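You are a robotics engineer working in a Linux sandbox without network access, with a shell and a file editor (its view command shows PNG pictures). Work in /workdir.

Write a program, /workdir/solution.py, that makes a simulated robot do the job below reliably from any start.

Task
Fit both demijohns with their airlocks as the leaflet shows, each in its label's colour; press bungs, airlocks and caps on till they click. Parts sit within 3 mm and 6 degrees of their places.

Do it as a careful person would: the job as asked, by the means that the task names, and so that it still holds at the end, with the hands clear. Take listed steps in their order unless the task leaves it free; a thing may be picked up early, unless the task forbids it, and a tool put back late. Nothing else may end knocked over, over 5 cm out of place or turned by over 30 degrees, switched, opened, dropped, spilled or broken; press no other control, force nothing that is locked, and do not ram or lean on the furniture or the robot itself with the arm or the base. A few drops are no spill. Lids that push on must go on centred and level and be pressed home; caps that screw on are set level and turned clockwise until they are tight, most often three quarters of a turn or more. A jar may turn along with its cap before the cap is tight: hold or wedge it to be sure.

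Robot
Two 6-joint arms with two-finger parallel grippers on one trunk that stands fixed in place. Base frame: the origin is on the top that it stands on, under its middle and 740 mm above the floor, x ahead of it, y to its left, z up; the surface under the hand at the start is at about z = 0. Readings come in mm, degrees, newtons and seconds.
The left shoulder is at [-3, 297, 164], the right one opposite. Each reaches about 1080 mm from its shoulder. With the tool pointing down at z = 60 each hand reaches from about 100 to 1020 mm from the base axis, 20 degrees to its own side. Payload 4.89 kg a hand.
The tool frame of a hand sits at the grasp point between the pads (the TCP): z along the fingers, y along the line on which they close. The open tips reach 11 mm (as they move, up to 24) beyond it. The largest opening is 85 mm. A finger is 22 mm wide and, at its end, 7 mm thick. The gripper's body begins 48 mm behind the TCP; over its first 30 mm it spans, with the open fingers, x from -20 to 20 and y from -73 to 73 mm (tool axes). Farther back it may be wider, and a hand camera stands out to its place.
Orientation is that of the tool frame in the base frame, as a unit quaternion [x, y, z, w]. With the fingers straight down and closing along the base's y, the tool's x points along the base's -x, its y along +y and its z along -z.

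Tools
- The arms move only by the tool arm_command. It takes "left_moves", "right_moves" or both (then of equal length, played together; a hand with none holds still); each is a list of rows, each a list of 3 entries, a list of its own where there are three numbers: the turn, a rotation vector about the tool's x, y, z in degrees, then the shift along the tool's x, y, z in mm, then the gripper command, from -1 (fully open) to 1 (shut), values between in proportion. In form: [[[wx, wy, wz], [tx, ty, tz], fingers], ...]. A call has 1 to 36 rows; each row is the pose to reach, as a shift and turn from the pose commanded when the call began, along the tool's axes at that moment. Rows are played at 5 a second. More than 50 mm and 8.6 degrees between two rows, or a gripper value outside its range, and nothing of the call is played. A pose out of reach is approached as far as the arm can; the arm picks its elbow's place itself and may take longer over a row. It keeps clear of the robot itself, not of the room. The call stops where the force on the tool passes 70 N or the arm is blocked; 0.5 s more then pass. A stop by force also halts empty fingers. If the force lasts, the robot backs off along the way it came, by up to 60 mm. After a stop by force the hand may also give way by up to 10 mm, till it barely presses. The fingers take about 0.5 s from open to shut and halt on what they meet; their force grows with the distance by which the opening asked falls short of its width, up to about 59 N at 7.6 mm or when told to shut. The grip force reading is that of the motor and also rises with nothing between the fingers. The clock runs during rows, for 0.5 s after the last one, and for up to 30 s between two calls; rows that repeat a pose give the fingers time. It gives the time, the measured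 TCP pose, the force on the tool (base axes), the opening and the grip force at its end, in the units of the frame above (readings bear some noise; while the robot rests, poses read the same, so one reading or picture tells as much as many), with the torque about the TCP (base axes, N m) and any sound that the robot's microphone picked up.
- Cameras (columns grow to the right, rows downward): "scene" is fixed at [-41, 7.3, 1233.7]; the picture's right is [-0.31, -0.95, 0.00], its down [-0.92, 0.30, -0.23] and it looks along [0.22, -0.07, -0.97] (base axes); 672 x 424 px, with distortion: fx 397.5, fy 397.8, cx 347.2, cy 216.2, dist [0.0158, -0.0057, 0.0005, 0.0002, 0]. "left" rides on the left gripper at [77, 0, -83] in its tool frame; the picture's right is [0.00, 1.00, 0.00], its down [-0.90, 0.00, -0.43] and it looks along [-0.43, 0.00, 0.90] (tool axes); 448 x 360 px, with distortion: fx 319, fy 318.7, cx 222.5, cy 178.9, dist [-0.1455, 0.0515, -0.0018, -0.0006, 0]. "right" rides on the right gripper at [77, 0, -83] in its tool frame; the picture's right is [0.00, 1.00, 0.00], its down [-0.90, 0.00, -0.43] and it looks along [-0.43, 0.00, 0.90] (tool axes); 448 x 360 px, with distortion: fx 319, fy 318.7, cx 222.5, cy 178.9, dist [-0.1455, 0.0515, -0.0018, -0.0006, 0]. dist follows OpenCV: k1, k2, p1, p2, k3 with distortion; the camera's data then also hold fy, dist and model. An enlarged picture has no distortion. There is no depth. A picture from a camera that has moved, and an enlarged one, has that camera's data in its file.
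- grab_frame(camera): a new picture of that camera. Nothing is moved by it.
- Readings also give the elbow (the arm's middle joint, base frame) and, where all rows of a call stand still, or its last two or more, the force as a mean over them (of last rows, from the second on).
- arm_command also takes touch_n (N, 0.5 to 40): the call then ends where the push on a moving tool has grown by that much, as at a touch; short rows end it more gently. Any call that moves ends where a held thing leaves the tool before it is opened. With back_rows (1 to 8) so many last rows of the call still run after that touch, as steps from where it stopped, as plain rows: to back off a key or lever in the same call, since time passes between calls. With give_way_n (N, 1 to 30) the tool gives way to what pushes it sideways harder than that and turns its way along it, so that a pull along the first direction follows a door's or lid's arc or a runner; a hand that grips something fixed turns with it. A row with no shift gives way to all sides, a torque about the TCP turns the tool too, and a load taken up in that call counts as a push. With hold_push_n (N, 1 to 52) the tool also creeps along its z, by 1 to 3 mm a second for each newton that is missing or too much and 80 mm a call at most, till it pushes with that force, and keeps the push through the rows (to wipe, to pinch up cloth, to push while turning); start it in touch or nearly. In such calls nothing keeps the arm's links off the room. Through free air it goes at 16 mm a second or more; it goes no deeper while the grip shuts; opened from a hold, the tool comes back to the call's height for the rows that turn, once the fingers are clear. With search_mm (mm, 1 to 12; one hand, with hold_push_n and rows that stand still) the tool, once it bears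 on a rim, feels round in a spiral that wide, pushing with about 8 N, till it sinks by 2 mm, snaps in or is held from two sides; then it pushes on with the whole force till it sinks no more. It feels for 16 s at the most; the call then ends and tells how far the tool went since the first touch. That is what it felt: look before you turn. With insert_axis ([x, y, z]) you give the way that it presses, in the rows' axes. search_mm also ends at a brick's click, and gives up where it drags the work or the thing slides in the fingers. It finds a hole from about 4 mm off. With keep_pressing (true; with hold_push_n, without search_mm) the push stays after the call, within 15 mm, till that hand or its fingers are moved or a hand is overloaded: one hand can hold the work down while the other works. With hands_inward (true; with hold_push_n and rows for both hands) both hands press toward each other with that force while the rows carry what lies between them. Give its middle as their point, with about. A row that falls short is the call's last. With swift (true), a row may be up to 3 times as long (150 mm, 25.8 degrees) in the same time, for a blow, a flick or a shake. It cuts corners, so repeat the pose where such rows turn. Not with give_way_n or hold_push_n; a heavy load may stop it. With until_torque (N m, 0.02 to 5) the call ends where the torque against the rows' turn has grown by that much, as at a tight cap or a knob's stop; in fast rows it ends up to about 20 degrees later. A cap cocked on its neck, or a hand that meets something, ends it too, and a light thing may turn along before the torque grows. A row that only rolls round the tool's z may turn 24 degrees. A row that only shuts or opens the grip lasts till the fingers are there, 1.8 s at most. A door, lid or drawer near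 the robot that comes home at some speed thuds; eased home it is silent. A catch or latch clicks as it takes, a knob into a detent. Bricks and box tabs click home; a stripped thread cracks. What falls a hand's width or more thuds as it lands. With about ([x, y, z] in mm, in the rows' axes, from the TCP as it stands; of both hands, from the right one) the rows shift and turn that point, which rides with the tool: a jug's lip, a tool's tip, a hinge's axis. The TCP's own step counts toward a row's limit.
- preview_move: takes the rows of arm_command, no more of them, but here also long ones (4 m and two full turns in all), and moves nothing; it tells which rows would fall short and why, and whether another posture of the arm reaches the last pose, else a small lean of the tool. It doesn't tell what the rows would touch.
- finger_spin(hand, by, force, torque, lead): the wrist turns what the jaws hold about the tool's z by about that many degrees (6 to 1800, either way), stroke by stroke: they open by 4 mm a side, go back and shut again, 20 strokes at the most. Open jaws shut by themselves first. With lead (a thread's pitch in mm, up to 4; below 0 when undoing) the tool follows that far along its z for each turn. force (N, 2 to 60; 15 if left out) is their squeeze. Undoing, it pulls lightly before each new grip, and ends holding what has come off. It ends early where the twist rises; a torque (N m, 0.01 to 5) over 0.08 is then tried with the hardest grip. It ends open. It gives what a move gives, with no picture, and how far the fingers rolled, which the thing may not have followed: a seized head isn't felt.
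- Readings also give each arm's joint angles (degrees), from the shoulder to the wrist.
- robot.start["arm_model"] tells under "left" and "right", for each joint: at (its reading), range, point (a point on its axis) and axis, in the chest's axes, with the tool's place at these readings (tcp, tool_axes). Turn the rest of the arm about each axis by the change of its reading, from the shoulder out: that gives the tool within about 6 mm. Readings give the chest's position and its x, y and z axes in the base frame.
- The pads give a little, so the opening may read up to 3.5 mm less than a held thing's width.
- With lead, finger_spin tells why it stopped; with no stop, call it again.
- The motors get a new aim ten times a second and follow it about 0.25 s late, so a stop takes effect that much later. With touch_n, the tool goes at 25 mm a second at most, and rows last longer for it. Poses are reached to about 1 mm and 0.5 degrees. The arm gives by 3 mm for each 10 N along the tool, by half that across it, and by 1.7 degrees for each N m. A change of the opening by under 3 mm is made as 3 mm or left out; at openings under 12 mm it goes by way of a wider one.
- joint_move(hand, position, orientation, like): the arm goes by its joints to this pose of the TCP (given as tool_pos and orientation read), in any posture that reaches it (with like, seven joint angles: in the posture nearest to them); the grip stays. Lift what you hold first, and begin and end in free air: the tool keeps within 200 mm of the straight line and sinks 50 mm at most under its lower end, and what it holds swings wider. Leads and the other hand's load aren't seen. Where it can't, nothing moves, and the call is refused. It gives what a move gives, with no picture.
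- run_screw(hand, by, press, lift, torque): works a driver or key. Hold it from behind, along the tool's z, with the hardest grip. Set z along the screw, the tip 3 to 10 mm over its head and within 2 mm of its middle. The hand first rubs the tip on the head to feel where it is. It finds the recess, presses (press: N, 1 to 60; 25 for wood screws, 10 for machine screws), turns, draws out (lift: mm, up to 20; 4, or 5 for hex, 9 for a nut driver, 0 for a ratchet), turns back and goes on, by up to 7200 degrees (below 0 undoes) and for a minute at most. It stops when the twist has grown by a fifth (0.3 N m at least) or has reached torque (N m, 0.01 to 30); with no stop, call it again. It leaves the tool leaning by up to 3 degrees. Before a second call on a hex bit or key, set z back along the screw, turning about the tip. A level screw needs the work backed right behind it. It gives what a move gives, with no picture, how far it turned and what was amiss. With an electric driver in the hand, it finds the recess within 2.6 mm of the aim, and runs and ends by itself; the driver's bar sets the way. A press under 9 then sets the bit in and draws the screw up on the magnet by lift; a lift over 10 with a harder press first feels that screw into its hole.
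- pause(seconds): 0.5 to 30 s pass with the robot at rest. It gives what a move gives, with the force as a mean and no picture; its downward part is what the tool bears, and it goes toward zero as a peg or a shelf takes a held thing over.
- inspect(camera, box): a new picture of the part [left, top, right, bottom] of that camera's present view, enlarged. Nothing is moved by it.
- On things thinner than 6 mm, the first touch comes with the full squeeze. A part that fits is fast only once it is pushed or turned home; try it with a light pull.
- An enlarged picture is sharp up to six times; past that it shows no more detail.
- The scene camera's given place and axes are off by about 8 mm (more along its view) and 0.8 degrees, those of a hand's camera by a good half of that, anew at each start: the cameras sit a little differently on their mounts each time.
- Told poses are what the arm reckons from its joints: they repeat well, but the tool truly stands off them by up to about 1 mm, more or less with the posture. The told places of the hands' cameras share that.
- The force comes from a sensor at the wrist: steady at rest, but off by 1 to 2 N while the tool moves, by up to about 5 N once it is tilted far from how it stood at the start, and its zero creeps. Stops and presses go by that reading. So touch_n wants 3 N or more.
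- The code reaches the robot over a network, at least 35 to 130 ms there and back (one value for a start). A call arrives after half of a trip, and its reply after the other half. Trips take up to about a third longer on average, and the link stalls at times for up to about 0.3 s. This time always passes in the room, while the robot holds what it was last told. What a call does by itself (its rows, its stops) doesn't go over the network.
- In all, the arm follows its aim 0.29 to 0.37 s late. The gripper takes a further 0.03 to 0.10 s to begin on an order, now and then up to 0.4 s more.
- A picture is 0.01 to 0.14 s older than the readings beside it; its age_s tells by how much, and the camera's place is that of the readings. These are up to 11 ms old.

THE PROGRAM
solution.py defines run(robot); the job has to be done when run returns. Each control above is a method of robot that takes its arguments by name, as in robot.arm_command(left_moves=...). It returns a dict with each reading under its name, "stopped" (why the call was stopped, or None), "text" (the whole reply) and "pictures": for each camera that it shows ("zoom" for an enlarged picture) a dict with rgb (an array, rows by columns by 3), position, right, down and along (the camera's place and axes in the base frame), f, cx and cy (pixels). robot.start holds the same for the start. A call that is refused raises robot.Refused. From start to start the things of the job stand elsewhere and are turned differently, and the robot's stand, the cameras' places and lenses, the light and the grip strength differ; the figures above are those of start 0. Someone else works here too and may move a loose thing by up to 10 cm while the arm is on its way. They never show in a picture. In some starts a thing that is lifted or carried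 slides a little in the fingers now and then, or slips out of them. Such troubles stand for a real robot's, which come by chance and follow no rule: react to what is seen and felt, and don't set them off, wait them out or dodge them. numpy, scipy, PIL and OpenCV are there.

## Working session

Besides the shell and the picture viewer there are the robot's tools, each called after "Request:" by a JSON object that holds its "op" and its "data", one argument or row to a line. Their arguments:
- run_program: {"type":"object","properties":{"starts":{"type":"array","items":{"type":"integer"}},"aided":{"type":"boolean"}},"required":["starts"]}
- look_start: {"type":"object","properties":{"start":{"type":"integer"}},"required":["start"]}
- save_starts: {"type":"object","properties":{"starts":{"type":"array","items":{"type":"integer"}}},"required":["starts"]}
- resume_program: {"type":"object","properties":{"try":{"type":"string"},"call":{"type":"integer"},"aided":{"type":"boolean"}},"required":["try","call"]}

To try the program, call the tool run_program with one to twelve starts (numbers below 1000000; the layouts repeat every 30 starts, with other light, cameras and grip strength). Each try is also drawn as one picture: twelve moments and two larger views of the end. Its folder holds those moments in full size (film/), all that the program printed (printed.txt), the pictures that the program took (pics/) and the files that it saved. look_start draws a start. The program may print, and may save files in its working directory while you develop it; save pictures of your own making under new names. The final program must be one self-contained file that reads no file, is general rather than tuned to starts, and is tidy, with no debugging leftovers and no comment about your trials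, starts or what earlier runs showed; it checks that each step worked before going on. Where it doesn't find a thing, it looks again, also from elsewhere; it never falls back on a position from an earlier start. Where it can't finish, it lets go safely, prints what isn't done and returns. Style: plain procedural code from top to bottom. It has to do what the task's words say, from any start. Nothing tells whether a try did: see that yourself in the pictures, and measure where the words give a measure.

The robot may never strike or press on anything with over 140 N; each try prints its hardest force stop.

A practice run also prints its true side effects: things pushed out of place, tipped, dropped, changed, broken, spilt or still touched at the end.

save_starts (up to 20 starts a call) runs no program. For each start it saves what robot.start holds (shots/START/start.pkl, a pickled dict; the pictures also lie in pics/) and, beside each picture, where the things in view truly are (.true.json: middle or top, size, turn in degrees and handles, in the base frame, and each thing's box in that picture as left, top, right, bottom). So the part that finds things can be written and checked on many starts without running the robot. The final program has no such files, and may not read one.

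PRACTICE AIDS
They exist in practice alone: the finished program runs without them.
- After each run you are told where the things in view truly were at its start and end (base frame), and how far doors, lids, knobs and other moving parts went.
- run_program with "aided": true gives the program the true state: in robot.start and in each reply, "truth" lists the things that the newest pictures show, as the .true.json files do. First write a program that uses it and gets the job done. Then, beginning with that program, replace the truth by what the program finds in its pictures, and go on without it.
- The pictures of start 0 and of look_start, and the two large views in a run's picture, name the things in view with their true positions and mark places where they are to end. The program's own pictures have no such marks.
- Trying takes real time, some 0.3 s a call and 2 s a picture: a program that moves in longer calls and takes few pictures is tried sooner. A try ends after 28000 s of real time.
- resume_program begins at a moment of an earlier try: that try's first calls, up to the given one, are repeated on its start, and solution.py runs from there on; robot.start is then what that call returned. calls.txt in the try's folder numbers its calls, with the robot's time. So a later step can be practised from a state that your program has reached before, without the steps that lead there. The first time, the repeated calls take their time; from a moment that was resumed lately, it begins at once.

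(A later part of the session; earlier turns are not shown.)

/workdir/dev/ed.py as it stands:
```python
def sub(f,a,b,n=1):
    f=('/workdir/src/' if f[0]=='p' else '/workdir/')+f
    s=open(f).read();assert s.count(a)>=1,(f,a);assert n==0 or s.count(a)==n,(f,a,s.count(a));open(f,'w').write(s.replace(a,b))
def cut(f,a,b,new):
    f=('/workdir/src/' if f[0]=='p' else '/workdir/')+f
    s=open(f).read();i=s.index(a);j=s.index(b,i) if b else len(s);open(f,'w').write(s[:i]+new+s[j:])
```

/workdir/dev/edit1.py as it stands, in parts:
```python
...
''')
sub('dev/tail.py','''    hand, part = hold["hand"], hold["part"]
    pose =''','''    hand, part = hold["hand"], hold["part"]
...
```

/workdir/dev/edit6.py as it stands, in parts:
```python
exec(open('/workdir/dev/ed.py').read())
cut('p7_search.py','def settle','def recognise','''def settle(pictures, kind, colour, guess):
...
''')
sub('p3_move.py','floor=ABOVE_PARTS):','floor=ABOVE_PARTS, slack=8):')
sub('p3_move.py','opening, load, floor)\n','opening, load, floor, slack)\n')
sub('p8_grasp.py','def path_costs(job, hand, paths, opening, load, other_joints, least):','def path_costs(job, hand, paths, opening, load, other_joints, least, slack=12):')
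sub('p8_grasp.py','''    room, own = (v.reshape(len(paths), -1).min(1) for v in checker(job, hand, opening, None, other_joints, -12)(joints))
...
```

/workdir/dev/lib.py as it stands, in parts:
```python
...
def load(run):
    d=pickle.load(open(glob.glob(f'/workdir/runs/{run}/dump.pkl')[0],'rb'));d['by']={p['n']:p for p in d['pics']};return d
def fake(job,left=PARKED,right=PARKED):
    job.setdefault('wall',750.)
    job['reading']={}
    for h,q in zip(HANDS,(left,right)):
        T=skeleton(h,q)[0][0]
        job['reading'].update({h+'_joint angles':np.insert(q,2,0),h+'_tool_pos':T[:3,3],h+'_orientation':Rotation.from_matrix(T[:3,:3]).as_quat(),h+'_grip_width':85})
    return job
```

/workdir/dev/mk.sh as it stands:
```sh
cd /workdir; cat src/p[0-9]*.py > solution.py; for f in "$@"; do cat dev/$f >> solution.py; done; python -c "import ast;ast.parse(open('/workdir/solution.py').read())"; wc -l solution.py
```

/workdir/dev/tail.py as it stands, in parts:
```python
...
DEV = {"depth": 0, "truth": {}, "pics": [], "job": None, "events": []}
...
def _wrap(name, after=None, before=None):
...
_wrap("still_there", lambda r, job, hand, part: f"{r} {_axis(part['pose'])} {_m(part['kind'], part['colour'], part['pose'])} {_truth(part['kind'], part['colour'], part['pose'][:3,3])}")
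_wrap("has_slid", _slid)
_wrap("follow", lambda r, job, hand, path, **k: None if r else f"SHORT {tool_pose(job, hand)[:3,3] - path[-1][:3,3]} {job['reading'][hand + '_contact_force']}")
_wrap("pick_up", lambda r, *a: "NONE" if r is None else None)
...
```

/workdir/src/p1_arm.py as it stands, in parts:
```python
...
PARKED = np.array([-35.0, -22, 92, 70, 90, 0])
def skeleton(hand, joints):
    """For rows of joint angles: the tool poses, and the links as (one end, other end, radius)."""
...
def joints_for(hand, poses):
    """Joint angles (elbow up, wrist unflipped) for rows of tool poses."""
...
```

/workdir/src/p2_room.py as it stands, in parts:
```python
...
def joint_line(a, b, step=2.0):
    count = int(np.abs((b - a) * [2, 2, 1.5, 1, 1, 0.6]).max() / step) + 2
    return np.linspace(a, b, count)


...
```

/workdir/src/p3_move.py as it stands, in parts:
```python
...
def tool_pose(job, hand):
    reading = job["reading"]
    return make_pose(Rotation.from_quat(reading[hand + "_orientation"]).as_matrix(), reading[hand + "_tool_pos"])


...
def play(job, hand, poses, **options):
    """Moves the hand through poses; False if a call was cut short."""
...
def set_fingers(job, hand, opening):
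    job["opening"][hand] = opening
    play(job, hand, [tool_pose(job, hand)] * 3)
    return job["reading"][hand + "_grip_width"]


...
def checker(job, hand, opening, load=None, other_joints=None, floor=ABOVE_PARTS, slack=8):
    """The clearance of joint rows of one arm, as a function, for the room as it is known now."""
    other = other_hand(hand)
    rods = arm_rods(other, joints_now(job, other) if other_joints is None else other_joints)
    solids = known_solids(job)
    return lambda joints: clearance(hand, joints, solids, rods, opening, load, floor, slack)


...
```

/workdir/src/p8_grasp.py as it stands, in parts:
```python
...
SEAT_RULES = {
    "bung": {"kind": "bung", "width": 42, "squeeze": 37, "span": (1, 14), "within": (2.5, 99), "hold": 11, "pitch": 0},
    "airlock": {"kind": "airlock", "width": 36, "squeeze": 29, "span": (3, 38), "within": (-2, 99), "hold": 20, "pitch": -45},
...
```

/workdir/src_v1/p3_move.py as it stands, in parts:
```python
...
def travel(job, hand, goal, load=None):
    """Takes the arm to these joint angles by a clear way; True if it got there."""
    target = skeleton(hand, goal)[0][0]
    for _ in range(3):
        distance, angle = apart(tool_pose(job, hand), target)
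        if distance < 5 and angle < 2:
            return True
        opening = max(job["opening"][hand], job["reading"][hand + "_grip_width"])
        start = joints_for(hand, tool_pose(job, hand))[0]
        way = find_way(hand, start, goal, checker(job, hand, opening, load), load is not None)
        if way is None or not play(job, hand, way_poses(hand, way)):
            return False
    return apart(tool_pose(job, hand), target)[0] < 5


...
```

Request:
{"op": "resume_program", "data": {
  "try": "030_start74",
  "call": 91,
  "aided": true
}}

```text
start 74: the program crashed; ended at 239 s after 0 calls; force stops 0; side effects: none; picture: runs/031_start74/film.png
truly, at the start (base frame, mm): bubble cup middle [299.0, 116.0, 18.0], turned 158.0 degrees; bubble cup middle [173.0, 2.0, 18.0], turned -63.0 degrees; red bung middle [189.0, 369.0, 15.0], turned -120.0 degrees; red airlock middle [224.0, -416.0, 18.0], turned -59.0 degrees; red airlock cap middle [164.0, -59.0, 6.0], turned -116.0 degrees; green bung middle [330.0, 290.0, 15.0], turned -50.0 degrees; green airlock middle [438.0, -158.0, 18.0], turned 121.0 degrees; green airlock cap middle [264.0, -537.0, 6.0], turned -39.0 degrees; airlock leaflet middle [574.0, 315.0, 133.0], turned -83.0 degrees; bung block middle [310.0, 190.0, 10.0], turned -90.0 degrees
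truly, at the end (base frame, mm): bubble cup middle [299.0, 116.0, 18.0], turned 158.0 degrees; bubble cup middle [173.0, 2.0, 18.0], turned -63.0 degrees; red bung middle [320.0, 15.0, 197.0], turned 47.0 degrees; red airlock middle [224.0, -416.0, 18.0], turned -59.0 degrees; red airlock cap middle [164.0, -59.0, 6.0], turned -116.0 degrees; green bung middle [330.0, 290.0, 15.0], turned -50.0 degrees; green airlock middle [438.0, -158.0, 18.0], turned 121.0 degrees; green airlock cap middle [264.0, -537.0, 6.0], turned -39.0 degrees; bung block middle [310.0, 190.0, 10.0], turned -90.0 degrees; airlock leaflet middle [574.0, 315.0, 133.0], turned -83.0 degrees
Traceback (most recent call last):
  File "solution.py", line 1777, in run
    job = new_job(robot); hand = "left"
  File "solution.py", line 1758, in new_job
    job["lens"] = {hand: as_picture(job, hand, robot.start["pictures"][hand]) for hand in HANDS}
                                               ~~~~~~~~~~~~~~~~~~~~~~~^^^^^^
KeyError: 'left'
```

```bash
cd /workdir && sed -i 's/job = new_job(robot); hand = "left"/job = {"robot": robot, "reading": robot.start, "clicked": False, "opening": {}}; hand = "left"/' dev/ex12.py && sh dev/mk.sh ex12.py; echo "SQ=37" >> solution.py; tail -18 solution.py
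```

```text
1788 solution.py
    undone = [f"{kind} on the {colour} demijohn" for kind in STEPS for colour in COLOURS
              if kind not in job["fitted"][colour]]
    print("Not done: " + ", ".join(undone) if undone else "Both demijohns are fitted.")

def run(robot):
    job = {"robot": robot, "reading": robot.start, "clicked": False, "opening": {}}; hand = "left"
    def state(tag):
        r = job["reading"]; t = [t for t in robot.grab_frame(camera=hand).get("truth", []) if t["name"] == "green bung"]
        print(tag, "w", r[hand + "_grip_width"], "gf", r[hand + "_finger_force"], "z", r[hand + "_tool_pos"], r.get("stopped"), [(x["centre"], x["tilt"]) for x in t])
    home = tool_pose(job, hand); job["opening"][hand] = 62
    state("start")
    for squeeze in (SQ,):
        set_fingers(job, hand, squeeze); state(f"shut {squeeze}")
        for k in range(3):
            play(job, hand, [tool_pose(job, hand)] * 3); state("wait")
        for z in (10, 30, 60, 100, 140):
            glide(job, hand, shifted(home, z * UP), step=15); state(f"up {z}")
SQ=37
```

Request:
{"op": "resume_program", "data": {
  "try": "030_start74",
  "call": 91,
  "aided": true
}}

```text
start 74: the program ran to its end; ended at 253 s after 19 calls; force stops 0; side effects: sr green bung is still touched; picture: runs/032_start74/film.png
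truly, at the start (base frame, mm): bubble cup middle [299.0, 116.0, 18.0], turned 158.0 degrees; bubble cup middle [173.0, 2.0, 18.0], turned -63.0 degrees; red bung middle [189.0, 369.0, 15.0], turned -120.0 degrees; red airlock middle [224.0, -416.0, 18.0], turned -59.0 degrees; red airlock cap middle [164.0, -59.0, 6.0], turned -116.0 degrees; green bung middle [330.0, 290.0, 15.0], turned -50.0 degrees; green airlock middle [438.0, -158.0, 18.0], turned 121.0 degrees; green airlock cap middle [264.0, -537.0, 6.0], turned -39.0 degrees; airlock leaflet middle [574.0, 315.0, 133.0], turned -83.0 degrees; bung block middle [310.0, 190.0, 10.0], turned -90.0 degrees
truly, at the end (base frame, mm): bubble cup middle [299.0, 116.0, 18.0], turned 158.0 degrees; bubble cup middle [173.0, 2.0, 18.0], turned -63.0 degrees; red bung middle [320.0, 15.0, 197.0], turned 47.0 degrees; red airlock middle [224.0, -416.0, 18.0], turned -59.0 degrees; red airlock cap middle [164.0, -59.0, 6.0], turned -116.0 degrees; green bung middle [329.0, 292.0, 155.0], turned -52.0 degrees; green airlock middle [438.0, -158.0, 18.0], turned 121.0 degrees; green airlock cap middle [264.0, -537.0, 6.0], turned -39.0 degrees; bung block middle [310.0, 190.0, 10.0], turned -90.0 degrees; airlock leaflet middle [574.0, 315.0, 133.0], turned -83.0 degrees
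start w 62.1 gf 0.1 z [329.3, 292.3, 41.1] None [([330.0, 290.0, 15.0], 0)]
shut 37 w 39.7 gf 0.5 z [329.4, 292.7, 41.0] stopped in row 3 (left hand): the held thing left the tool; the commanded pose is now the measured one [([330.0, 293.0, 15.0], 0)]
wait w 38.4 gf 8.2 z [329.4, 292.8, 41.1] stopped in row 3 (left hand): the held thing left the tool; the commanded pose is now the measured one [([330.0, 293.0, 15.0], 0)]
wait w 38.4 gf 7.5 z [329.4, 292.7, 41.1] None [([330.0, 293.0, 15.0], 0)]
wait w 38.4 gf 7.8 z [329.4, 292.8, 41.1] None [([330.0, 293.0, 15.0], 0)]
up 10 w 38.4 gf 8.1 z [328.8, 291.9, 51.0] None [([329.0, 292.0, 25.0], 0)]
up 30 w 38.4 gf 7.9 z [329.5, 292.7, 71.4] None [([330.0, 292.0, 45.0], 0)]
up 60 w 38.4 gf 7.9 z [329.3, 292.4, 100.9] None [([330.0, 292.0, 75.0], 0)]
up 100 w 38.4 gf 7.9 z [329.7, 292.2, 141.2] None [([330.0, 292.0, 115.0], 1)]
up 140 w 38.4 gf 7.4 z [329.3, 292.3, 181.5] None [([329.0, 292.0, 155.0], 0)]
```

```bash
cd /workdir && cat > dev/ex12.py <<'E'

def run(robot):
    job = {"robot": robot, "reading": robot.start, "clicked": False, "opening": {}}; hand = "left"
    def state(tag):
        r = job["reading"]; t = [t for t in robot.grab_frame(camera=hand).get("truth", []) if t["name"] == "green bung"]
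        print(tag, "w", r[hand + "_grip_width"], "gf", r[hand + "_finger_force"], r[hand + "_contact_force"], bool(r.get("stopped")), [(x["centre"], x["tilt"]) for x in t])
    home = tool_pose(job, hand); job["opening"][hand] = 62
    for squeeze in (37, 35, 33, 31, 28):
        set_fingers(job, hand, squeeze); state(f"shut {squeeze}")
        play(job, hand, [tool_pose(job, hand)] * 3); state("  wait")
        set_fingers(job, hand, 62); set_fingers(job, hand, 62); state("  open")
E
sh dev/mk.sh ex12.py
```

```text
1785 solution.py
```

Request:
{"op": "resume_program", "data": {
  "try": "030_start74",
  "call": 91,
  "aided": true
}}

```text
start 74: the program ran to its end; ended at 274 s after 35 calls; force stops 0; side effects: none; picture: runs/033_start74/film.png
truly, at the start (base frame, mm): bubble cup middle [299.0, 116.0, 18.0], turned 158.0 degrees; bubble cup middle [173.0, 2.0, 18.0], turned -63.0 degrees; red bung middle [189.0, 369.0, 15.0], turned -120.0 degrees; red airlock middle [224.0, -416.0, 18.0], turned -59.0 degrees; red airlock cap middle [164.0, -59.0, 6.0], turned -116.0 degrees; green bung middle [330.0, 290.0, 15.0], turned -50.0 degrees; green airlock middle [438.0, -158.0, 18.0], turned 121.0 degrees; green airlock cap middle [264.0, -537.0, 6.0], turned -39.0 degrees; airlock leaflet middle [574.0, 315.0, 133.0], turned -83.0 degrees; bung block middle [310.0, 190.0, 10.0], turned -90.0 degrees
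truly, at the end (base frame, mm): bubble cup middle [299.0, 116.0, 18.0], turned 158.0 degrees; bubble cup middle [173.0, 2.0, 18.0], turned -63.0 degrees; red bung middle [320.0, 15.0, 197.0], turned 47.0 degrees; red airlock middle [224.0, -416.0, 18.0], turned -59.0 degrees; red airlock cap middle [164.0, -59.0, 6.0], turned -116.0 degrees; green bung middle [329.0, 292.0, 15.0], turned -52.0 degrees; green airlock middle [438.0, -158.0, 18.0], turned 121.0 degrees; green airlock cap middle [264.0, -537.0, 6.0], turned -39.0 degrees; bung block middle [310.0, 190.0, 10.0], turned -90.0 degrees; airlock leaflet middle [574.0, 315.0, 133.0], turned -83.0 degrees
shut 37 w 39.7 gf 0.0 [-0.6, -0.1, -0.1] True [([330.0, 292.0, 15.0], 0)]
  wait w 38.4 gf 7.3 [-0.7, 0.2, 0.1] False [([330.0, 292.0, 15.0], 0)]
  open w 62.1 gf 0.1 [-0.3, -0.2, 0.1] False [([330.0, 292.0, 15.0], 0)]
shut 35 w 36.8 gf 13.8 [-1.0, -0.4, 3.9] False [([329.0, 292.0, 15.0], 0)]
  wait w 36.8 gf 13.5 [-0.7, -0.2, 3.8] False [([330.0, 292.0, 15.0], 0)]
  open w 62.4 gf 0.1 [-0.4, -0.2, 0.5] False [([330.0, 292.0, 15.0], 0)]
shut 33 w 35.5 gf 18.5 [-0.2, 0.1, 0.2] False [([329.0, 292.0, 15.0], 0)]
  wait w 35.5 gf 19.3 [-0.4, 0.0, 0.2] False [([329.0, 292.0, 15.0], 0)]
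  open w 62.1 gf 0.1 [-0.3, -0.3, -0.1] False [([329.0, 292.0, 15.0], 0)]
shut 31 w 34.9 gf 24.6 [-1.0, 0.1, 2.7] False [([329.0, 292.0, 15.0], 0)]
  wait w 34.9 gf 24.7 [-1.2, -0.1, 2.7] False [([329.0, 292.0, 15.0], 0)]
  open w 62.1 gf 0.0 [-0.7, -0.1, -0.3] False [([329.0, 292.0, 15.0], 0)]
shut 28 w 33.3 gf 34.1 [-1.3, -0.1, 3.0] False [([329.0, 292.0, 15.0], 0)]
  wait w 33.3 gf 34.0 [-1.6, 0.4, 3.1] False [([329.0, 292.0, 15.0], 0)]
  open w 62.4 gf 0.1 [-0.4, 0.1, 0.0] False [([329.0, 292.0, 15.0], 0)]
```

```bash
cd /workdir && grep -n "set_fingers(" src/*.py | grep -v "^src/p3" | cut -c1-120; cat > /tmp/e.py <<'E'
exec(open('/workdir/dev/ed.py').read())
sub('p8_grasp.py','"width": 42, "squeeze": 37','"width": 42, "squeeze": 32')
sub('p3_move.py','''    play(job, hand, [tool_pose(job, hand)] * 3)
    return job["reading"][hand + "_grip_width"]
''','''    for _ in range(3):
        if play(job, hand, [tool_pose(job, hand)] * 3):
            return
''')
sub('dev/tail.py','''_wrap("has_slid", _slid)''','''_wrap("has_slid", _slid)
_wrap("set_fingers", lambda r, job, hand, o: f"GRIP {o} w {job['reading'][hand + '_grip_width']} gf {job['reading'][hand + '_finger_force']}" if DEV["stack"][-1:] == ["pick_up"] and job["reading"][hand + "_grip_width"] < 43 and o in (32, 29, 15, 35, 3, 31) else None)''')
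E
python /tmp/e.py; sh dev/mk.sh tail.py
```

```text
src/p9_job.py:75:        set_fingers(job, hand, opening)
src/p9_job.py:109:        set_fingers(job, hand, plan["rule"]["squeeze"])
src/p9_job.py:114:            set_fingers(job, hand, plan["opening"])
src/p9_job.py:172:    set_fingers(job, hand, hold["rule"]["width"] + 12)
src/p9_job.py:189:            set_fingers(job, hand, hold["rule"]["width"] + 12)
1882 solution.py
```

Request:
{"op": "run_program", "data": {
  "starts": [74,83,84,85,86,87,88,89],
  "aided": true
}}

```text
start 74: the program ran to its end; ended at 602 s after 247 calls; force stops 0; side effects: none; picture: runs/034_start74/film.png
truly, at the start (base frame, mm): bubble cup middle [299.0, 116.0, 18.0], turned 158.0 degrees; bubble cup middle [173.0, 2.0, 18.0], turned -63.0 degrees; red bung middle [189.0, 369.0, 15.0], turned -120.0 degrees; red airlock middle [224.0, -416.0, 18.0], turned -59.0 degrees; red airlock cap middle [164.0, -59.0, 6.0], turned -116.0 degrees; green bung middle [330.0, 290.0, 15.0], turned -50.0 degrees; green airlock middle [438.0, -158.0, 18.0], turned 121.0 degrees; green airlock cap middle [264.0, -537.0, 6.0], turned -39.0 degrees; airlock leaflet middle [574.0, 315.0, 133.0], turned -83.0 degrees; bung block middle [310.0, 190.0, 10.0], turned -90.0 degrees
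truly, at the end (base frame, mm): bubble cup middle [319.0, 15.0, 241.0], turned 160.0 degrees; bubble cup middle [319.0, -154.0, 241.0], turned -64.0 degrees; red bung middle [320.0, 15.0, 197.0], turned 32.0 degrees; red airlock middle [320.0, 15.0, 229.0], turned -41.0 degrees; red airlock cap middle [320.0, 15.0, 266.0], turned -147.0 degrees; green bung middle [320.0, -155.0, 197.0], turned -97.0 degrees; green airlock middle [320.0, -155.0, 229.0], turned -88.0 degrees; green airlock cap middle [320.0, -155.0, 266.0], turned -25.0 degrees; airlock leaflet middle [574.0, 315.0, 133.0], turned -83.0 degrees
Both demijohns are fitted.
calls 247 pics 72 cpu 40 clock 601.7

start 83: the program ran to its end; ended at 619 s after 247 calls; force stops 0; side effects: none; picture: runs/034_start83/film.png
truly, at the start (base frame, mm): bubble cup middle [359.0, 209.0, 18.0], turned -41.0 degrees; bubble cup middle [363.0, 156.0, 18.0], turned 30.0 degrees; red bung middle [366.0, 399.0, 15.0], turned -121.0 degrees; red airlock middle [331.0, -339.0, 18.0], turned 119.0 degrees; red airlock cap middle [1.0, -193.0, 6.0], turned -18.0 degrees; green bung middle [50.0, 199.0, 15.0], turned -64.0 degrees; green airlock middle [138.0, 29.0, 18.0], turned 58.0 degrees; green airlock cap middle [233.0, -376.0, 6.0], turned -107.0 degrees; airlock leaflet middle [516.0, 352.0, 133.0], turned -91.0 degrees
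truly, at the end (base frame, mm): bubble cup middle [269.0, -55.0, 241.0], turned -86.0 degrees; bubble cup middle [270.0, 114.0, 241.0], turned 22.0 degrees; red bung middle [270.0, 115.0, 197.0], turned -179.0 degrees; red airlock middle [270.0, 115.0, 229.0], turned -117.0 degrees; red airlock cap middle [270.0, 115.0, 266.0], turned -154.0 degrees; green bung middle [270.0, -55.0, 197.0], turned -30.0 degrees; green airlock middle [270.0, -55.0, 229.0], turned 119.0 degrees; green airlock cap middle [270.0, -55.0, 266.0], turned 103.0 degrees; airlock leaflet middle [516.0, 352.0, 133.0], turned -91.0 degrees
Both demijohns are fitted.
calls 247 pics 70 cpu 45 clock 618.7

start 84: the program ran to its end; ended at 861 s after 349 calls; force stops 0; side effects: none; picture: runs/034_start84/film.png
truly, at the start (base frame, mm): bubble cup middle [215.0, 160.0, 18.0], turned -64.0 degrees; bubble cup middle [308.0, 449.0, 18.0], turned 38.0 degrees; red bung middle [474.0, 302.0, 15.0], turned 163.0 degrees; red airlock middle [165.0, -307.0, 18.0], turned -20.0 degrees; red airlock cap middle [404.0, -428.0, 6.0], turned -18.0 degrees; green bung middle [233.0, 395.0, 15.0], turned 92.0 degrees; green airlock middle [286.0, -171.0, 18.0], turned 175.0 degrees; green airlock cap middle [138.0, -13.0, 6.0], turned 144.0 degrees; airlock leaflet middle [643.0, 405.0, 133.0], turned -86.0 degrees; airlock block middle [310.0, -230.0, 14.0], turned -90.0 degrees; bung block middle [310.0, 290.0, 10.0], turned -90.0 degrees
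truly, at the end (base frame, mm): bubble cup middle [321.0, 114.0, 241.0], turned -59.0 degrees; bubble cup middle [320.0, -55.0, 241.0], turned -44.0 degrees; red bung middle [320.0, 115.0, 197.0], turned 165.0 degrees; red airlock middle [320.0, 115.0, 229.0], turned -125.0 degrees; red airlock cap middle [320.0, 115.0, 266.0], turned 76.0 degrees; green bung middle [320.0, -55.0, 197.0], turned -131.0 degrees; green airlock middle [320.0, -55.0, 229.0], turned 166.0 degrees; green airlock cap middle [320.0, -55.0, 266.0], turned 124.0 degrees; airlock leaflet middle [643.0, 405.0, 133.0], turned -86.0 degrees
Both demijohns are fitted.
calls 349 pics 111 cpu 83 clock 861.1

start 85: the program ran to its end; ended at 604 s after 253 calls; force stops 0; side effects: none; picture: runs/034_start85/film.png
truly, at the start (base frame, mm): bubble cup middle [467.0, 140.0, 18.0], turned -95.0 degrees; bubble cup middle [434.0, 322.0, 18.0], turned -8.0 degrees; red bung middle [172.0, 181.0, 15.0], turned -160.0 degrees; red airlock middle [518.0, -55.0, 18.0], turned -100.0 degrees; green bung middle [175.0, 264.0, 15.0], turned -59.0 degrees; green airlock middle [424.0, -122.0, 18.0], turned -90.0 degrees; green airlock cap middle [460.0, -276.0, 6.0], turned -48.0 degrees; airlock leaflet middle [673.0, 317.0, 133.0], turned -88.0 degrees; airlock block middle [310.0, -230.0, 14.0], turned -90.0 degrees
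truly, at the end (base frame, mm): bubble cup middle [319.0, 116.0, 241.0], turned -86.0 degrees; bubble cup middle [320.0, -56.0, 241.0], turned -57.0 degrees; red bung middle [320.0, 115.0, 197.0], turned -156.0 degrees; red airlock middle [320.0, 115.0, 229.0], turned -74.0 degrees; red airlock cap middle [320.0, 115.0, 266.0], turned 30.0 degrees; green bung middle [320.0, -55.0, 197.0], turned 137.0 degrees; green airlock middle [320.0, -55.0, 229.0], turned 14.0 degrees; green airlock cap middle [320.0, -55.0, 266.0], turned -9.0 degrees
Both demijohns are fitted.
calls 253 pics 70 cpu 44 clock 604.5

start 86: the program ran to its end; ended at 450 s after 188 calls; force stops 0; side effects: none; picture: runs/034_start86/film.png
truly, at the start (base frame, mm): bubble cup middle [313.0, 360.0, 18.0], turned -34.0 degrees; bubble cup middle [421.0, 165.0, 18.0], turned -28.0 degrees; red bung middle [422.0, 476.0, 15.0], turned 63.0 degrees; red airlock middle [493.0, -74.0, 18.0], turned 152.0 degrees; red airlock cap middle [113.0, -221.0, 6.0], turned -66.0 degrees; green bung middle [423.0, 251.0, 15.0], turned -114.0 degrees; green airlock middle [114.0, 10.0, 18.0], turned -113.0 degrees; green airlock cap middle [162.0, -357.0, 6.0], turned -125.0 degrees; airlock leaflet middle [625.0, 417.0, 133.0], turned -105.0 degrees; airlock block middle [310.0, -230.0, 14.0], turned -90.0 degrees; bung block middle [310.0, 290.0, 10.0], turned -90.0 degrees
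truly, at the end (base frame, mm): bubble cup middle [313.0, 360.0, 18.0], turned -34.0 degrees; bubble cup middle [421.0, 165.0, 18.0], turned -28.0 degrees; red bung middle [320.0, 115.0, 197.0], turned 6.0 degrees; red airlock middle [320.0, 115.0, 229.0], turned -22.0 degrees; red airlock cap middle [113.0, -221.0, 6.0], turned -66.0 degrees; green bung middle [320.0, -55.0, 197.0], turned -161.0 degrees; green airlock middle [7.0, 84.0, 18.0], turned -113.0 degrees; bung block middle [310.0, 290.0, 10.0], turned -90.0 degrees
Not done: airlock on the green demijohn, cup on the red demijohn, cup on the green demijohn, cap on the red demijohn, cap on the green demijohn
calls 188 pics 69 cpu 514 clock 449.5

start 87: the program ran to its end; ended at 643 s after 248 calls; force stops 0; side effects: none; picture: runs/034_start87/film.png
truly, at the start (base frame, mm): bubble cup middle [448.0, 366.0, 18.0], turned -15.0 degrees; bubble cup middle [447.0, 123.0, 18.0], turned -67.0 degrees; red bung middle [221.0, 122.0, 15.0], turned 108.0 degrees; red airlock middle [436.0, -226.0, 18.0], turned -131.0 degrees; red airlock cap middle [301.0, -393.0, 6.0], turned 170.0 degrees; green bung middle [469.0, 26.0, 15.0], turned -89.0 degrees; green airlock middle [157.0, -54.0, 18.0], turned -5.0 degrees; green airlock cap middle [60.0, -191.0, 6.0], turned 116.0 degrees; airlock leaflet middle [601.0, 289.0, 133.0], turned -92.0 degrees; bung block middle [310.0, 290.0, 10.0], turned -90.0 degrees; airlock block middle [310.0, -230.0, 14.0], turned -90.0 degrees
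truly, at the end (base frame, mm): bubble cup middle [448.0, 366.0, 18.0], turned -15.0 degrees; bubble cup middle [447.0, 123.0, 18.0], turned -67.0 degrees; red bung middle [320.0, 115.0, 197.0], turned 108.0 degrees; red airlock middle [792.0, 83.0, 18.0], turned 16.0 degrees; red airlock cap middle [301.0, -393.0, 6.0], turned 170.0 degrees; green bung middle [320.0, -55.0, 197.0], turned -105.0 degrees; green airlock middle [157.0, -54.0, 18.0], turned -5.0 degrees; green airlock cap middle [60.0, -191.0, 6.0], turned 116.0 degrees
Not done: airlock on the red demijohn, airlock on the green demijohn, cup on the red demijohn, cup on the green demijohn, cap on the red demijohn, cap on the green demijohn
calls 248 pics 99 cpu 298 clock 643.3

start 88: the program ran to its end; ended at 569 s after 246 calls; force stops 0; side effects: none; picture: runs/034_start88/film.png
truly, at the start (base frame, mm): bubble cup middle [320.0, 223.0, 18.0], turned 114.0 degrees; bubble cup middle [486.0, 362.0, 18.0], turned 102.0 degrees; red bung middle [286.0, 409.0, 15.0], turned 135.0 degrees; red airlock middle [444.0, 22.0, 18.0], turned -103.0 degrees; red airlock cap middle [168.0, -311.0, 6.0], turned 161.0 degrees; green bung middle [421.0, 265.0, 15.0], turned -98.0 degrees; green airlock cap middle [379.0, -334.0, 6.0], turned -79.0 degrees; airlock leaflet middle [653.0, 311.0, 133.0], turned -79.0 degrees; airlock block middle [310.0, -230.0, 14.0], turned -90.0 degrees
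truly, at the end (base frame, mm): bubble cup middle [320.0, 115.0, 241.0], turned 132.0 degrees; bubble cup middle [319.0, -54.0, 241.0], turned 45.0 degrees; red bung middle [320.0, 115.0, 197.0], turned 136.0 degrees; red airlock middle [320.0, 115.0, 229.0], turned -106.0 degrees; red airlock cap middle [320.0, 115.0, 266.0], turned -7.0 degrees; green bung middle [320.0, -55.0, 197.0], turned -148.0 degrees; green airlock middle [320.0, -55.0, 229.0], turned 148.0 degrees; green airlock cap middle [320.0, -55.0, 266.0], turned -34.0 degrees
Both demijohns are fitted.
calls 246 pics 72 cpu 44 clock 569.4

start 89: the program ran to its end; ended at 617 s after 247 calls; force stops 0; side effects: none; picture: runs/034_start89/film.png
truly, at the start (base frame, mm): bubble cup middle [459.0, 43.0, 18.0], turned 69.0 degrees; red bung middle [325.0, 372.0, 15.0], turned 23.0 degrees; red airlock middle [63.0, -192.0, 18.0], turned 102.0 degrees; green bung middle [115.0, 39.0, 15.0], turned -2.0 degrees; green airlock middle [465.0, -357.0, 18.0], turned 180.0 degrees; green airlock cap middle [392.0, -454.0, 6.0], turned -43.0 degrees; airlock leaflet middle [603.0, 287.0, 133.0], turned -90.0 degrees; airlock block middle [260.0, -280.0, 14.0], turned -90.0 degrees
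truly, at the end (base frame, mm): bubble cup middle [270.0, 64.0, 241.0], turned 60.0 degrees; bubble cup middle [270.0, -106.0, 241.0], turned -130.0 degrees; red bung middle [270.0, 65.0, 197.0], turned 17.0 degrees; red airlock middle [270.0, 65.0, 229.0], turned -127.0 degrees; red airlock cap middle [270.0, 65.0, 266.0], turned -98.0 degrees; green bung middle [270.0, -105.0, 197.0], turned -21.0 degrees; green airlock middle [270.0, -105.0, 229.0], turned 18.0 degrees; green airlock cap middle [270.0, -105.0, 266.0], turned 18.0 degrees
Both demijohns are fitted.
calls 247 pics 70 cpu 39 clock 617.1
```

```bash
cd /workdir && f(){ sed -E 's/ +/ /g; s/\[ /[/g; s/; the commanded.*one//' runs/034_start$1/log.txt | cut -c1-160 | awk "/$2/{f=1} f" | grep -v "circles" | head -$3; }; f 86 "fit > green airlock" 26; echo; f 87 "fit > red airlock" 40; grep -h GRIP runs/034_start*/log.txt | awk '{print $(NF-7),$(NF-5),$(NF-3)}' | sort -n | awk '{a[$1]=a[$1]" "$2"/"$3} END{for(k in a) print k, a[k]}'
```

```text
[366.3] fit > green airlock
[366.3] choose_plan right w10 cost 2.9 direct False grip [31.5 0. 26. ] pitch 105.0 open 30 lean 16 park -35.0 #154 cpu 3.7
[378.4] still_there True [113.6 10.2 19.1] tilt 89 hd -114 m 1.05/1205 err [-0.4 0.2 1.1] Ttilt 90 #158 cpu 0.1
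[384.0] still_there True [113.6 10.2 19.1] tilt 89 hd -113 m 1.00/1189 err [-0.4 0.2 1.1] Ttilt 90 #160 cpu 0.1
[385.5] set_fingers GRIP 3 w 9.7 gf 35.9 #161 cpu 0.0
[385.5] has_slid ok gain 0.01 [31.3 0. 26. ] pitch 105.2 w 9.7 tilt 89 err [-0. 0. 1.1] Ttilt 90 #162 cpu 0.1
[388.3] put_down > 
[388.3] has_slid ok gain 0.01 [31.3 0. 26. ] pitch 105.2 w 9.7 tilt 90 err [0.7 -0.5 1.6] Ttilt 90 #164 cpu 0.1
[391.3] !! call 165 stopped in row 8 (right hand): the held thing left the tool ['heard: thud']
[391.3] travel FAILED right [2.4 10.4 106.4 103.2 97. -26.7] from [60.1 6.9 92.1 95. 100.6 10.3] #165 cpu 0.7
[391.3] put_down done #165 cpu 0.8
[407.9] recognise green airlock [11.4 75.9 18.2] tilt 90 hd -28 m [100. 97.] err [0.4 -0.1 0.2] Ttilt 90 #173 cpu 1.3
[407.9] choose_plan left w10 cost 4.3 direct False grip [30. 0. 33.5] pitch 120.0 open 30 lean 30 park -35.0 #173 cpu 3.4
[429.5] still_there True [10.1 75.8 18.2] tilt 90 hd -28 m 1.00/1239 err [-0.9 -0.2 0.2] Ttilt 90 #177 cpu 0.1
[434.9] still_there True [10.4 75.9 18.2] tilt 90 hd -28 m 0.98/1272 err [-0.6 -0.1 0.2] Ttilt 90 #179 cpu 0.1
[436.5] set_fingers GRIP 3 w 9.7 gf 31.5 #180 cpu 0.0
[436.5] has_slid ok gain 0.03 [30.1 -0. 33.7] pitch 120.0 w 9.7 tilt 90 err [-0.7 -0.3 0.2] Ttilt 90 #181 cpu 0.1
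[439.3] put_down > 
[439.3] has_slid ok gain 0.05 [30.1 -0. 33.7] pitch 120.0 w 9.7 tilt 90 err [-0.6 0.3 1.9] Ttilt 93 #183 cpu 0.1
[443.8] !! call 184 stopped in row 17 (left hand): the held thing left the tool ['heard: thud']
[443.8] travel FAILED left [5.4 -8.8 134.3 122.4 119.9 -83.8] from [59.8 -29.4 133. 124.2 112.8 -75. ] #184 cpu 0.6
[443.8] put_down done #184 cpu 0.7
[449.5] travel FAILED left [48.8 -55. 152.8 115.4 78.5 -94.6] from [60.6 -64.8 141.3 105.8 116.2 -89.3] #188 cpu 4.0
[449.5] travel FAILED left [76.9 -42.9 151.3 127.6 98.4 -39.8] from [60.6 -64.8 141.3 105.8 116.2 -89.3] #188 cpu 3.7
[449.5] travel FAILED left [37.8 -32.3 140.6 97.2 71.7 -58.1] from [60.6 -64.8 141.3 105.8 116.2 -89.3] #188 cpu 4.1
[449.5] travel FAILED left [41.6 -26.7 139.5 108.6 69.5 -164.4] from [60.6 -64.8 141.3 105.8 116.2 -89.3] #188 cpu 4.2

[256.3] fit > red airlock
[256.3] choose_plan right w36 cost 11.7 direct True grip [10.5 0. 18.5] pitch -75.0 open 56 lean 15 park -35.0 #113 cpu 0.8
[270.4] still_there True [435.9 -225.9 18.2] tilt 90 hd -132 m 0.95/1224 err [-0.1 0.1 0.2] Ttilt 90 #118 cpu 0.1
[276.0] still_there True [436.2 -226.5 18.2] tilt 90 hd -131 m 0.92/1332 err [0.2 -0.5 0.2] Ttilt 90 #120 cpu 0.1
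[278.4] set_fingers GRIP 29 w 36.0 gf 47.7 #121 cpu 0.0
[278.4] has_slid ok gain 0.01 [10.3 0. 18.3] pitch -74.9 w 36.0 tilt 90 err [-0. -0.3 0.2] Ttilt 90 #122 cpu 0.1
[281.2] has_slid ok gain 0.01 [10.3 0. 18.3] pitch -74.9 w 36.0 tilt 90 err [-0.6 -0.5 0.1] Ttilt 90 #124 cpu 0.1
[285.4] !! call 125 stopped in row 18 (right hand): the held thing left the tool ['heard: thud']
[285.4] travel FAILED right [44.3 5.9 134.3 214.6 74.9 -4.2] from [25.2 -3.4 136. 179.7 76.6 53.1] #125 cpu 0.0
[291.6] look_at NONE [796.6 88.1 18. ] #129 cpu 0.3
[301.0] recognise NONE at [248.3 413.2 28. ] white (2 pics) #133 cpu 1.2
[353.8] note_loose_things spots 68 #155 cpu 1.3
[364.5] recognise NONE at [-110.3 -146. 18. ] red (2 pics) #159 cpu 1.4
[373.1] recognise NONE at [-121.1 -267.2 28. ] white (2 pics) #163 cpu 2.1
[383.8] !! FAR 164 ["an: row 30 (row 30: the arm would meet the robot's body; short by 4.0 mm and 1.0 degrees)"]
[384.7] !! FAR 165 ["an: row 1 (row 1: the arm would meet the robot's body; short by 13.0 mm and 2.0 degrees)"]
[385.6] !! FAR 166 ["an: row 1 (row 1: the arm would meet the robot's body; short by 14.0 mm and 2.0 degrees)"]
[385.6] travel FAILED right [121.7 42.4 86.6 125.4 155.4 -86.2] from [120.6 37.2 92.8 126.1 154.3 -81.1] #166 cpu 1.6
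[386.6] !! FAR 167 ["an: row 2 (row 2: the arm would meet the robot's body; short by 6.0 mm and 6.0 degrees)"]
[389.1] !! FAR 168 ["an: row 8 (row 8: the arm would meet the robot's body; short by 9.0 mm and 8.0 degrees)"]
[390.1] !! FAR 169 ["an: row 2 (row 2: the arm would meet the robot's body; short by 8.0 mm and 7.0 degrees)"]
[390.1] travel FAILED right [120.6 39.7 99.3 163.6 150.1 -139.1] from [120. 36.2 99.5 148.9 145.7 -110.2] #169 cpu 0.1
[390.1] travel FAILED right [-35. -22. 92. 70. 90. 0.] from [120. 36.2 99.5 148.9 145.7 -110.2] #169 cpu 5.7
[390.1] travel FAILED right [-35. -22. 92. 70. 90. 0.] from [120. 36.2 99.5 148.9 145.7 -110.2] #169 cpu 5.7
[426.4] recognise NONE at [-119.7 270.5 28. ] white (2 pics) #175 cpu 1.8
[435.4] recognise NONE at [-121.7 130.6 18. ] red (2 pics) #179 cpu 1.3
[448.5] recognise NONE at [-112.1 -44.5 18. ] red (2 pics) #183 cpu 1.2
[505.8] note_loose_things spots 56 #205 cpu 1.5
[514.7] recognise NONE at [299.8 -359.5 18. ] red (2 pics) #209 cpu 2.1
[514.7] look_at NONE [781.9 103.1 18. ] #209 cpu 0.3
[530.1] recognise NONE at [-36.1 -47.6 28. ] white (2 pics) #213 cpu 1.2
[540.5] recognise NONE at [-97.1 -123. 18. ] red (2 pics) #217 cpu 1.5
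[576.4] recognise NONE at [-89.2 110.1 18. ] red (2 pics) #224 cpu 1.3
[591.3] !! FAR 226 ["an: row 10 (row 10: the arm would meet the robot's body; short by 24.0 mm and 5.0 degrees)"]
[643.3] note_loose_things spots 57 #248 cpu 1.5
[643.3] travel FAILED right [65.5 21.3 97.1 80.5 61.1 94.6] from [16.7 -53.1 103.3 61.1 53.4 1.9] #248 cpu 3.4
[643.3] travel FAILED right [-35. -22. 92. 70. 90. 0.] from [16.7 -53.1 103.3 61.1 53.4 1.9] #248 cpu 3.8
[643.3] travel FAILED right [-35. -22. 92. 70. 90. 0.] from [16.7 -53.1 103.3 61.1 53.4 1.9] #248 cpu 3.8
[643.3] travel FAILED right [-35. -22. 92. 70. 90. 0.] from [16.7 -53.1 103.3 61.1 53.4 1.9] #248 cpu 3.6
[643.3] travel FAILED right [-35. -22. 92. 70. 90. 0.] from [16.7 -53.1 103.3 61.1 53.4 1.9] #248 cpu 3.7
3  9.7/31.5 9.7/35.9
15  20.4/27.8 20.4/28.5 20.4/30.7 20.4/31.4 20.5/35.7 20.7/36.9 20.8/29.6 20.8/29.8 20.8/42.5 20.8/47.9 20.9/31.9 20.9/36.0
29  35.3/52.6 35.5/29.9 35.5/54.2 35.6/36.9 35.6/38.2 35.7/28.8 35.7/32.3 35.7/46.6 35.8/54.5 36.0/30.7 36.0/33.5 36.0/38.0 36.0/47.7 36.1/37.4 36.1/56.8 36.1/57.3
32  35.2/21.4 35.3/24.4 35.5/24.1 35.5/24.3 35.6/19.0 35.7/20.2 36.0/21.7 36.0/23.2 36.0/23.2 36.0/23.2 36.1/20.6 36.1/26.7 36.1/31.6 36.3/21.0 36.3/31.1 37.1/23.6
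35  40.8/29.8 40.9/36.7 41.0/46.8 41.2/36.9 41.2/36.9 41.2/37.9 41.3/29.8 41.4/50.8 41.6/54.3 41.6/54.3 41.7/28.2 41.7/28.9
```

```bash
cd /workdir && cat > /tmp/t.py <<'E'
exec(open('/workdir/dev/lib.py').read())
for run,hand in (('034_start86','left'),('034_start87','right')):
    d=load(run);job=d['job'];p=d['pics'][-1];print(run,p['n'],p['joints'],p['ctx'])
    job=fake(job,*p['joints']);print('wall',job['wall'],'trail',np.array(job['trail'][hand][-5:]))
    start=joints_for(hand,tool_pose(job,hand))[0];print(start,tool_pose(job,hand)[:3,3])
    ck=checker(job,hand,85)
    print(ck(np.array([start,PARKED])))
    line=joint_line(start,PARKED,16);r,o=ck(line)
    for q,a,b in zip(line,r,o): print(q,skeleton(hand,q)[0][0][:3,3],round(a),round(b))
E
python /tmp/t.py; for s in 86 87; do grep FAILED runs/034_start$s/log.txt | sed -E 's/ +/ /g; s/.*FAILED (left|right) \[[^]]*\] from/\1/; s/#.*//' | uniq -c; done
```

```text
034_start86 188 [array([ 60.6, -64.8, 141.3, 105.8, 116.2, -89.3]), array([-35. , -21.9,  92.3,  70.4,  89.9,  -0.1])] ['fit', 'search', 'look_at']
wall 750.0 trail [[  53.57  -30.14  131.81  122.8   114.05  -68.56]
 [  28.27  -32.21  144.17  124.57  121.15  -86.44]
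 [   5.35   -8.77  134.3   122.45  119.86  -83.83]
 [  57.09  -33.16  122.85  106.4   111.72 -125.34]
 [  61.55  -64.39  141.35  106.06  116.88  -88.06]]
[ 60.6 -64.8 180.  105.8 116.2 -89.3] [129.66 241.06 296.05]
(array([-1., 60.]), array([-38.  ,  71.64]))
[ 60.6 -64.8 180.  105.8 116.2 -89.3] [ 52.71 377.63 -52.5 ] -1 -38
[ 52.63 -61.23 172.67 102.82 114.02 -81.86] [ 67.04 352.28  -8.25] -1 -23
[ 44.67 -57.67 165.33  99.83 111.83 -74.42] [ 88.   330.46  36.17] -1 -9
[ 36.7  -54.1  158.    96.85 109.65 -66.97] [114.76 313.55  80.58] 25 -47
[ 28.73 -50.53 150.67  93.87 107.47 -59.53] [146.24 302.74 124.8 ] 60 -26
[ 20.77 -46.97 143.33  90.88 105.28 -52.09] [181.12 298.98 168.63] 60 7
[ 12.8  -43.4  136.    87.9  103.1  -44.65] [217.93 302.95 211.91] 60 50
[  4.83 -39.83 128.67  84.92 100.92 -37.21] [255.07 315.02 254.45] 60 65
[ -3.13 -36.27 121.33  81.93  98.73 -29.77] [290.9  335.24 296.07] 60 71
[-11.1  -32.7  114.    78.95  96.55 -22.32] [323.79 363.33 336.62] 60 72
[-19.07 -29.13 106.67  75.97  94.37 -14.88] [352.2  398.71 375.91] 60 72
[-27.03 -25.57  99.33  72.98  92.18  -7.44] [374.71 440.5  413.8 ] 60 72
[-35. -22.  92.  70.  90.   0.] [390.1  487.56 450.13] 60 72
034_start87 248 [array([-35.2, -22. ,  92. ,  69.8,  90. ,   0.1]), array([ 16.7, -53.1, 103.3,  61.1,  53.4,   1.9])] ['fit', 'search']
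wall 750.0 trail [[ -17.16    3.26   78.63   65.81   93.28  -43.64]
 [  28.05  -10.83   94.98   55.02  119.5   -15.06]
 [  46.31   -9.8    81.37  105.05  112.21 -153.78]
 [  34.49  -14.64   90.61   73.     93.36   70.66]
 [  15.34  -53.27  102.96   59.53   53.03    0.03]]
[ 16.7 -53.1 180.   61.1  53.4   1.9] [  72.21 -125.8   498.23]
(array([-1., 60.]), array([-38.  ,  71.64]))
[ 16.7 -53.1 180.   61.1  53.4   1.9] [-175.72 -200.18   12.96] -1 -38
[ 10.96 -49.64 170.22  62.09  57.47   1.69] [ -96.28 -181.2    47.9 ] -1 -18
[  5.21 -46.19 160.44  63.08  61.53   1.48] [ -14.78 -176.44   85.91] 18 -87
[ -0.53 -42.73 150.67  64.07  65.6    1.27] [  66.11 -186.08  127.28] 59 -83
[ -6.28 -39.28 140.89  65.06  69.67   1.06] [ 143.58 -209.79  172.25] 60 -51
[-12.02 -35.82 131.11  66.04  73.73   0.84] [ 214.85 -246.67  220.92] 60 12
[-17.77 -32.37 121.33  67.03  77.8    0.63] [ 277.27 -295.21  273.27] 60 69
[-23.51 -28.91 111.56  68.02  81.87   0.42] [ 328.48 -353.33  329.17] 60 71
[-29.26 -25.46 101.78  69.01  85.93   0.21] [ 366.54 -418.45  388.28] 60 72
[-35. -22.  92.  70.  90.   0.] [ 390.1  -487.56  450.13] 60 72
      1 right [ 60.1 6.9 92.1 95. 100.6 10.3] 
      1 left [ 59.8 -29.4 133. 124.2 112.8 -75. ] 
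     89 left [ 60.6 -64.8 141.3 105.8 116.2 -89.3] 
      1 right [ 25.2 -3.4 136. 179.7 76.6 53.1] 
      1 right [120.6 37.2 92.8 126.1 154.3 -81.1] 
      3 right [ 120. 36.2 99.5 148.9 145.7 -110.2] 
     56 right [ 16.7 -53.1 103.3 61.1 53.4 1.9] 
```

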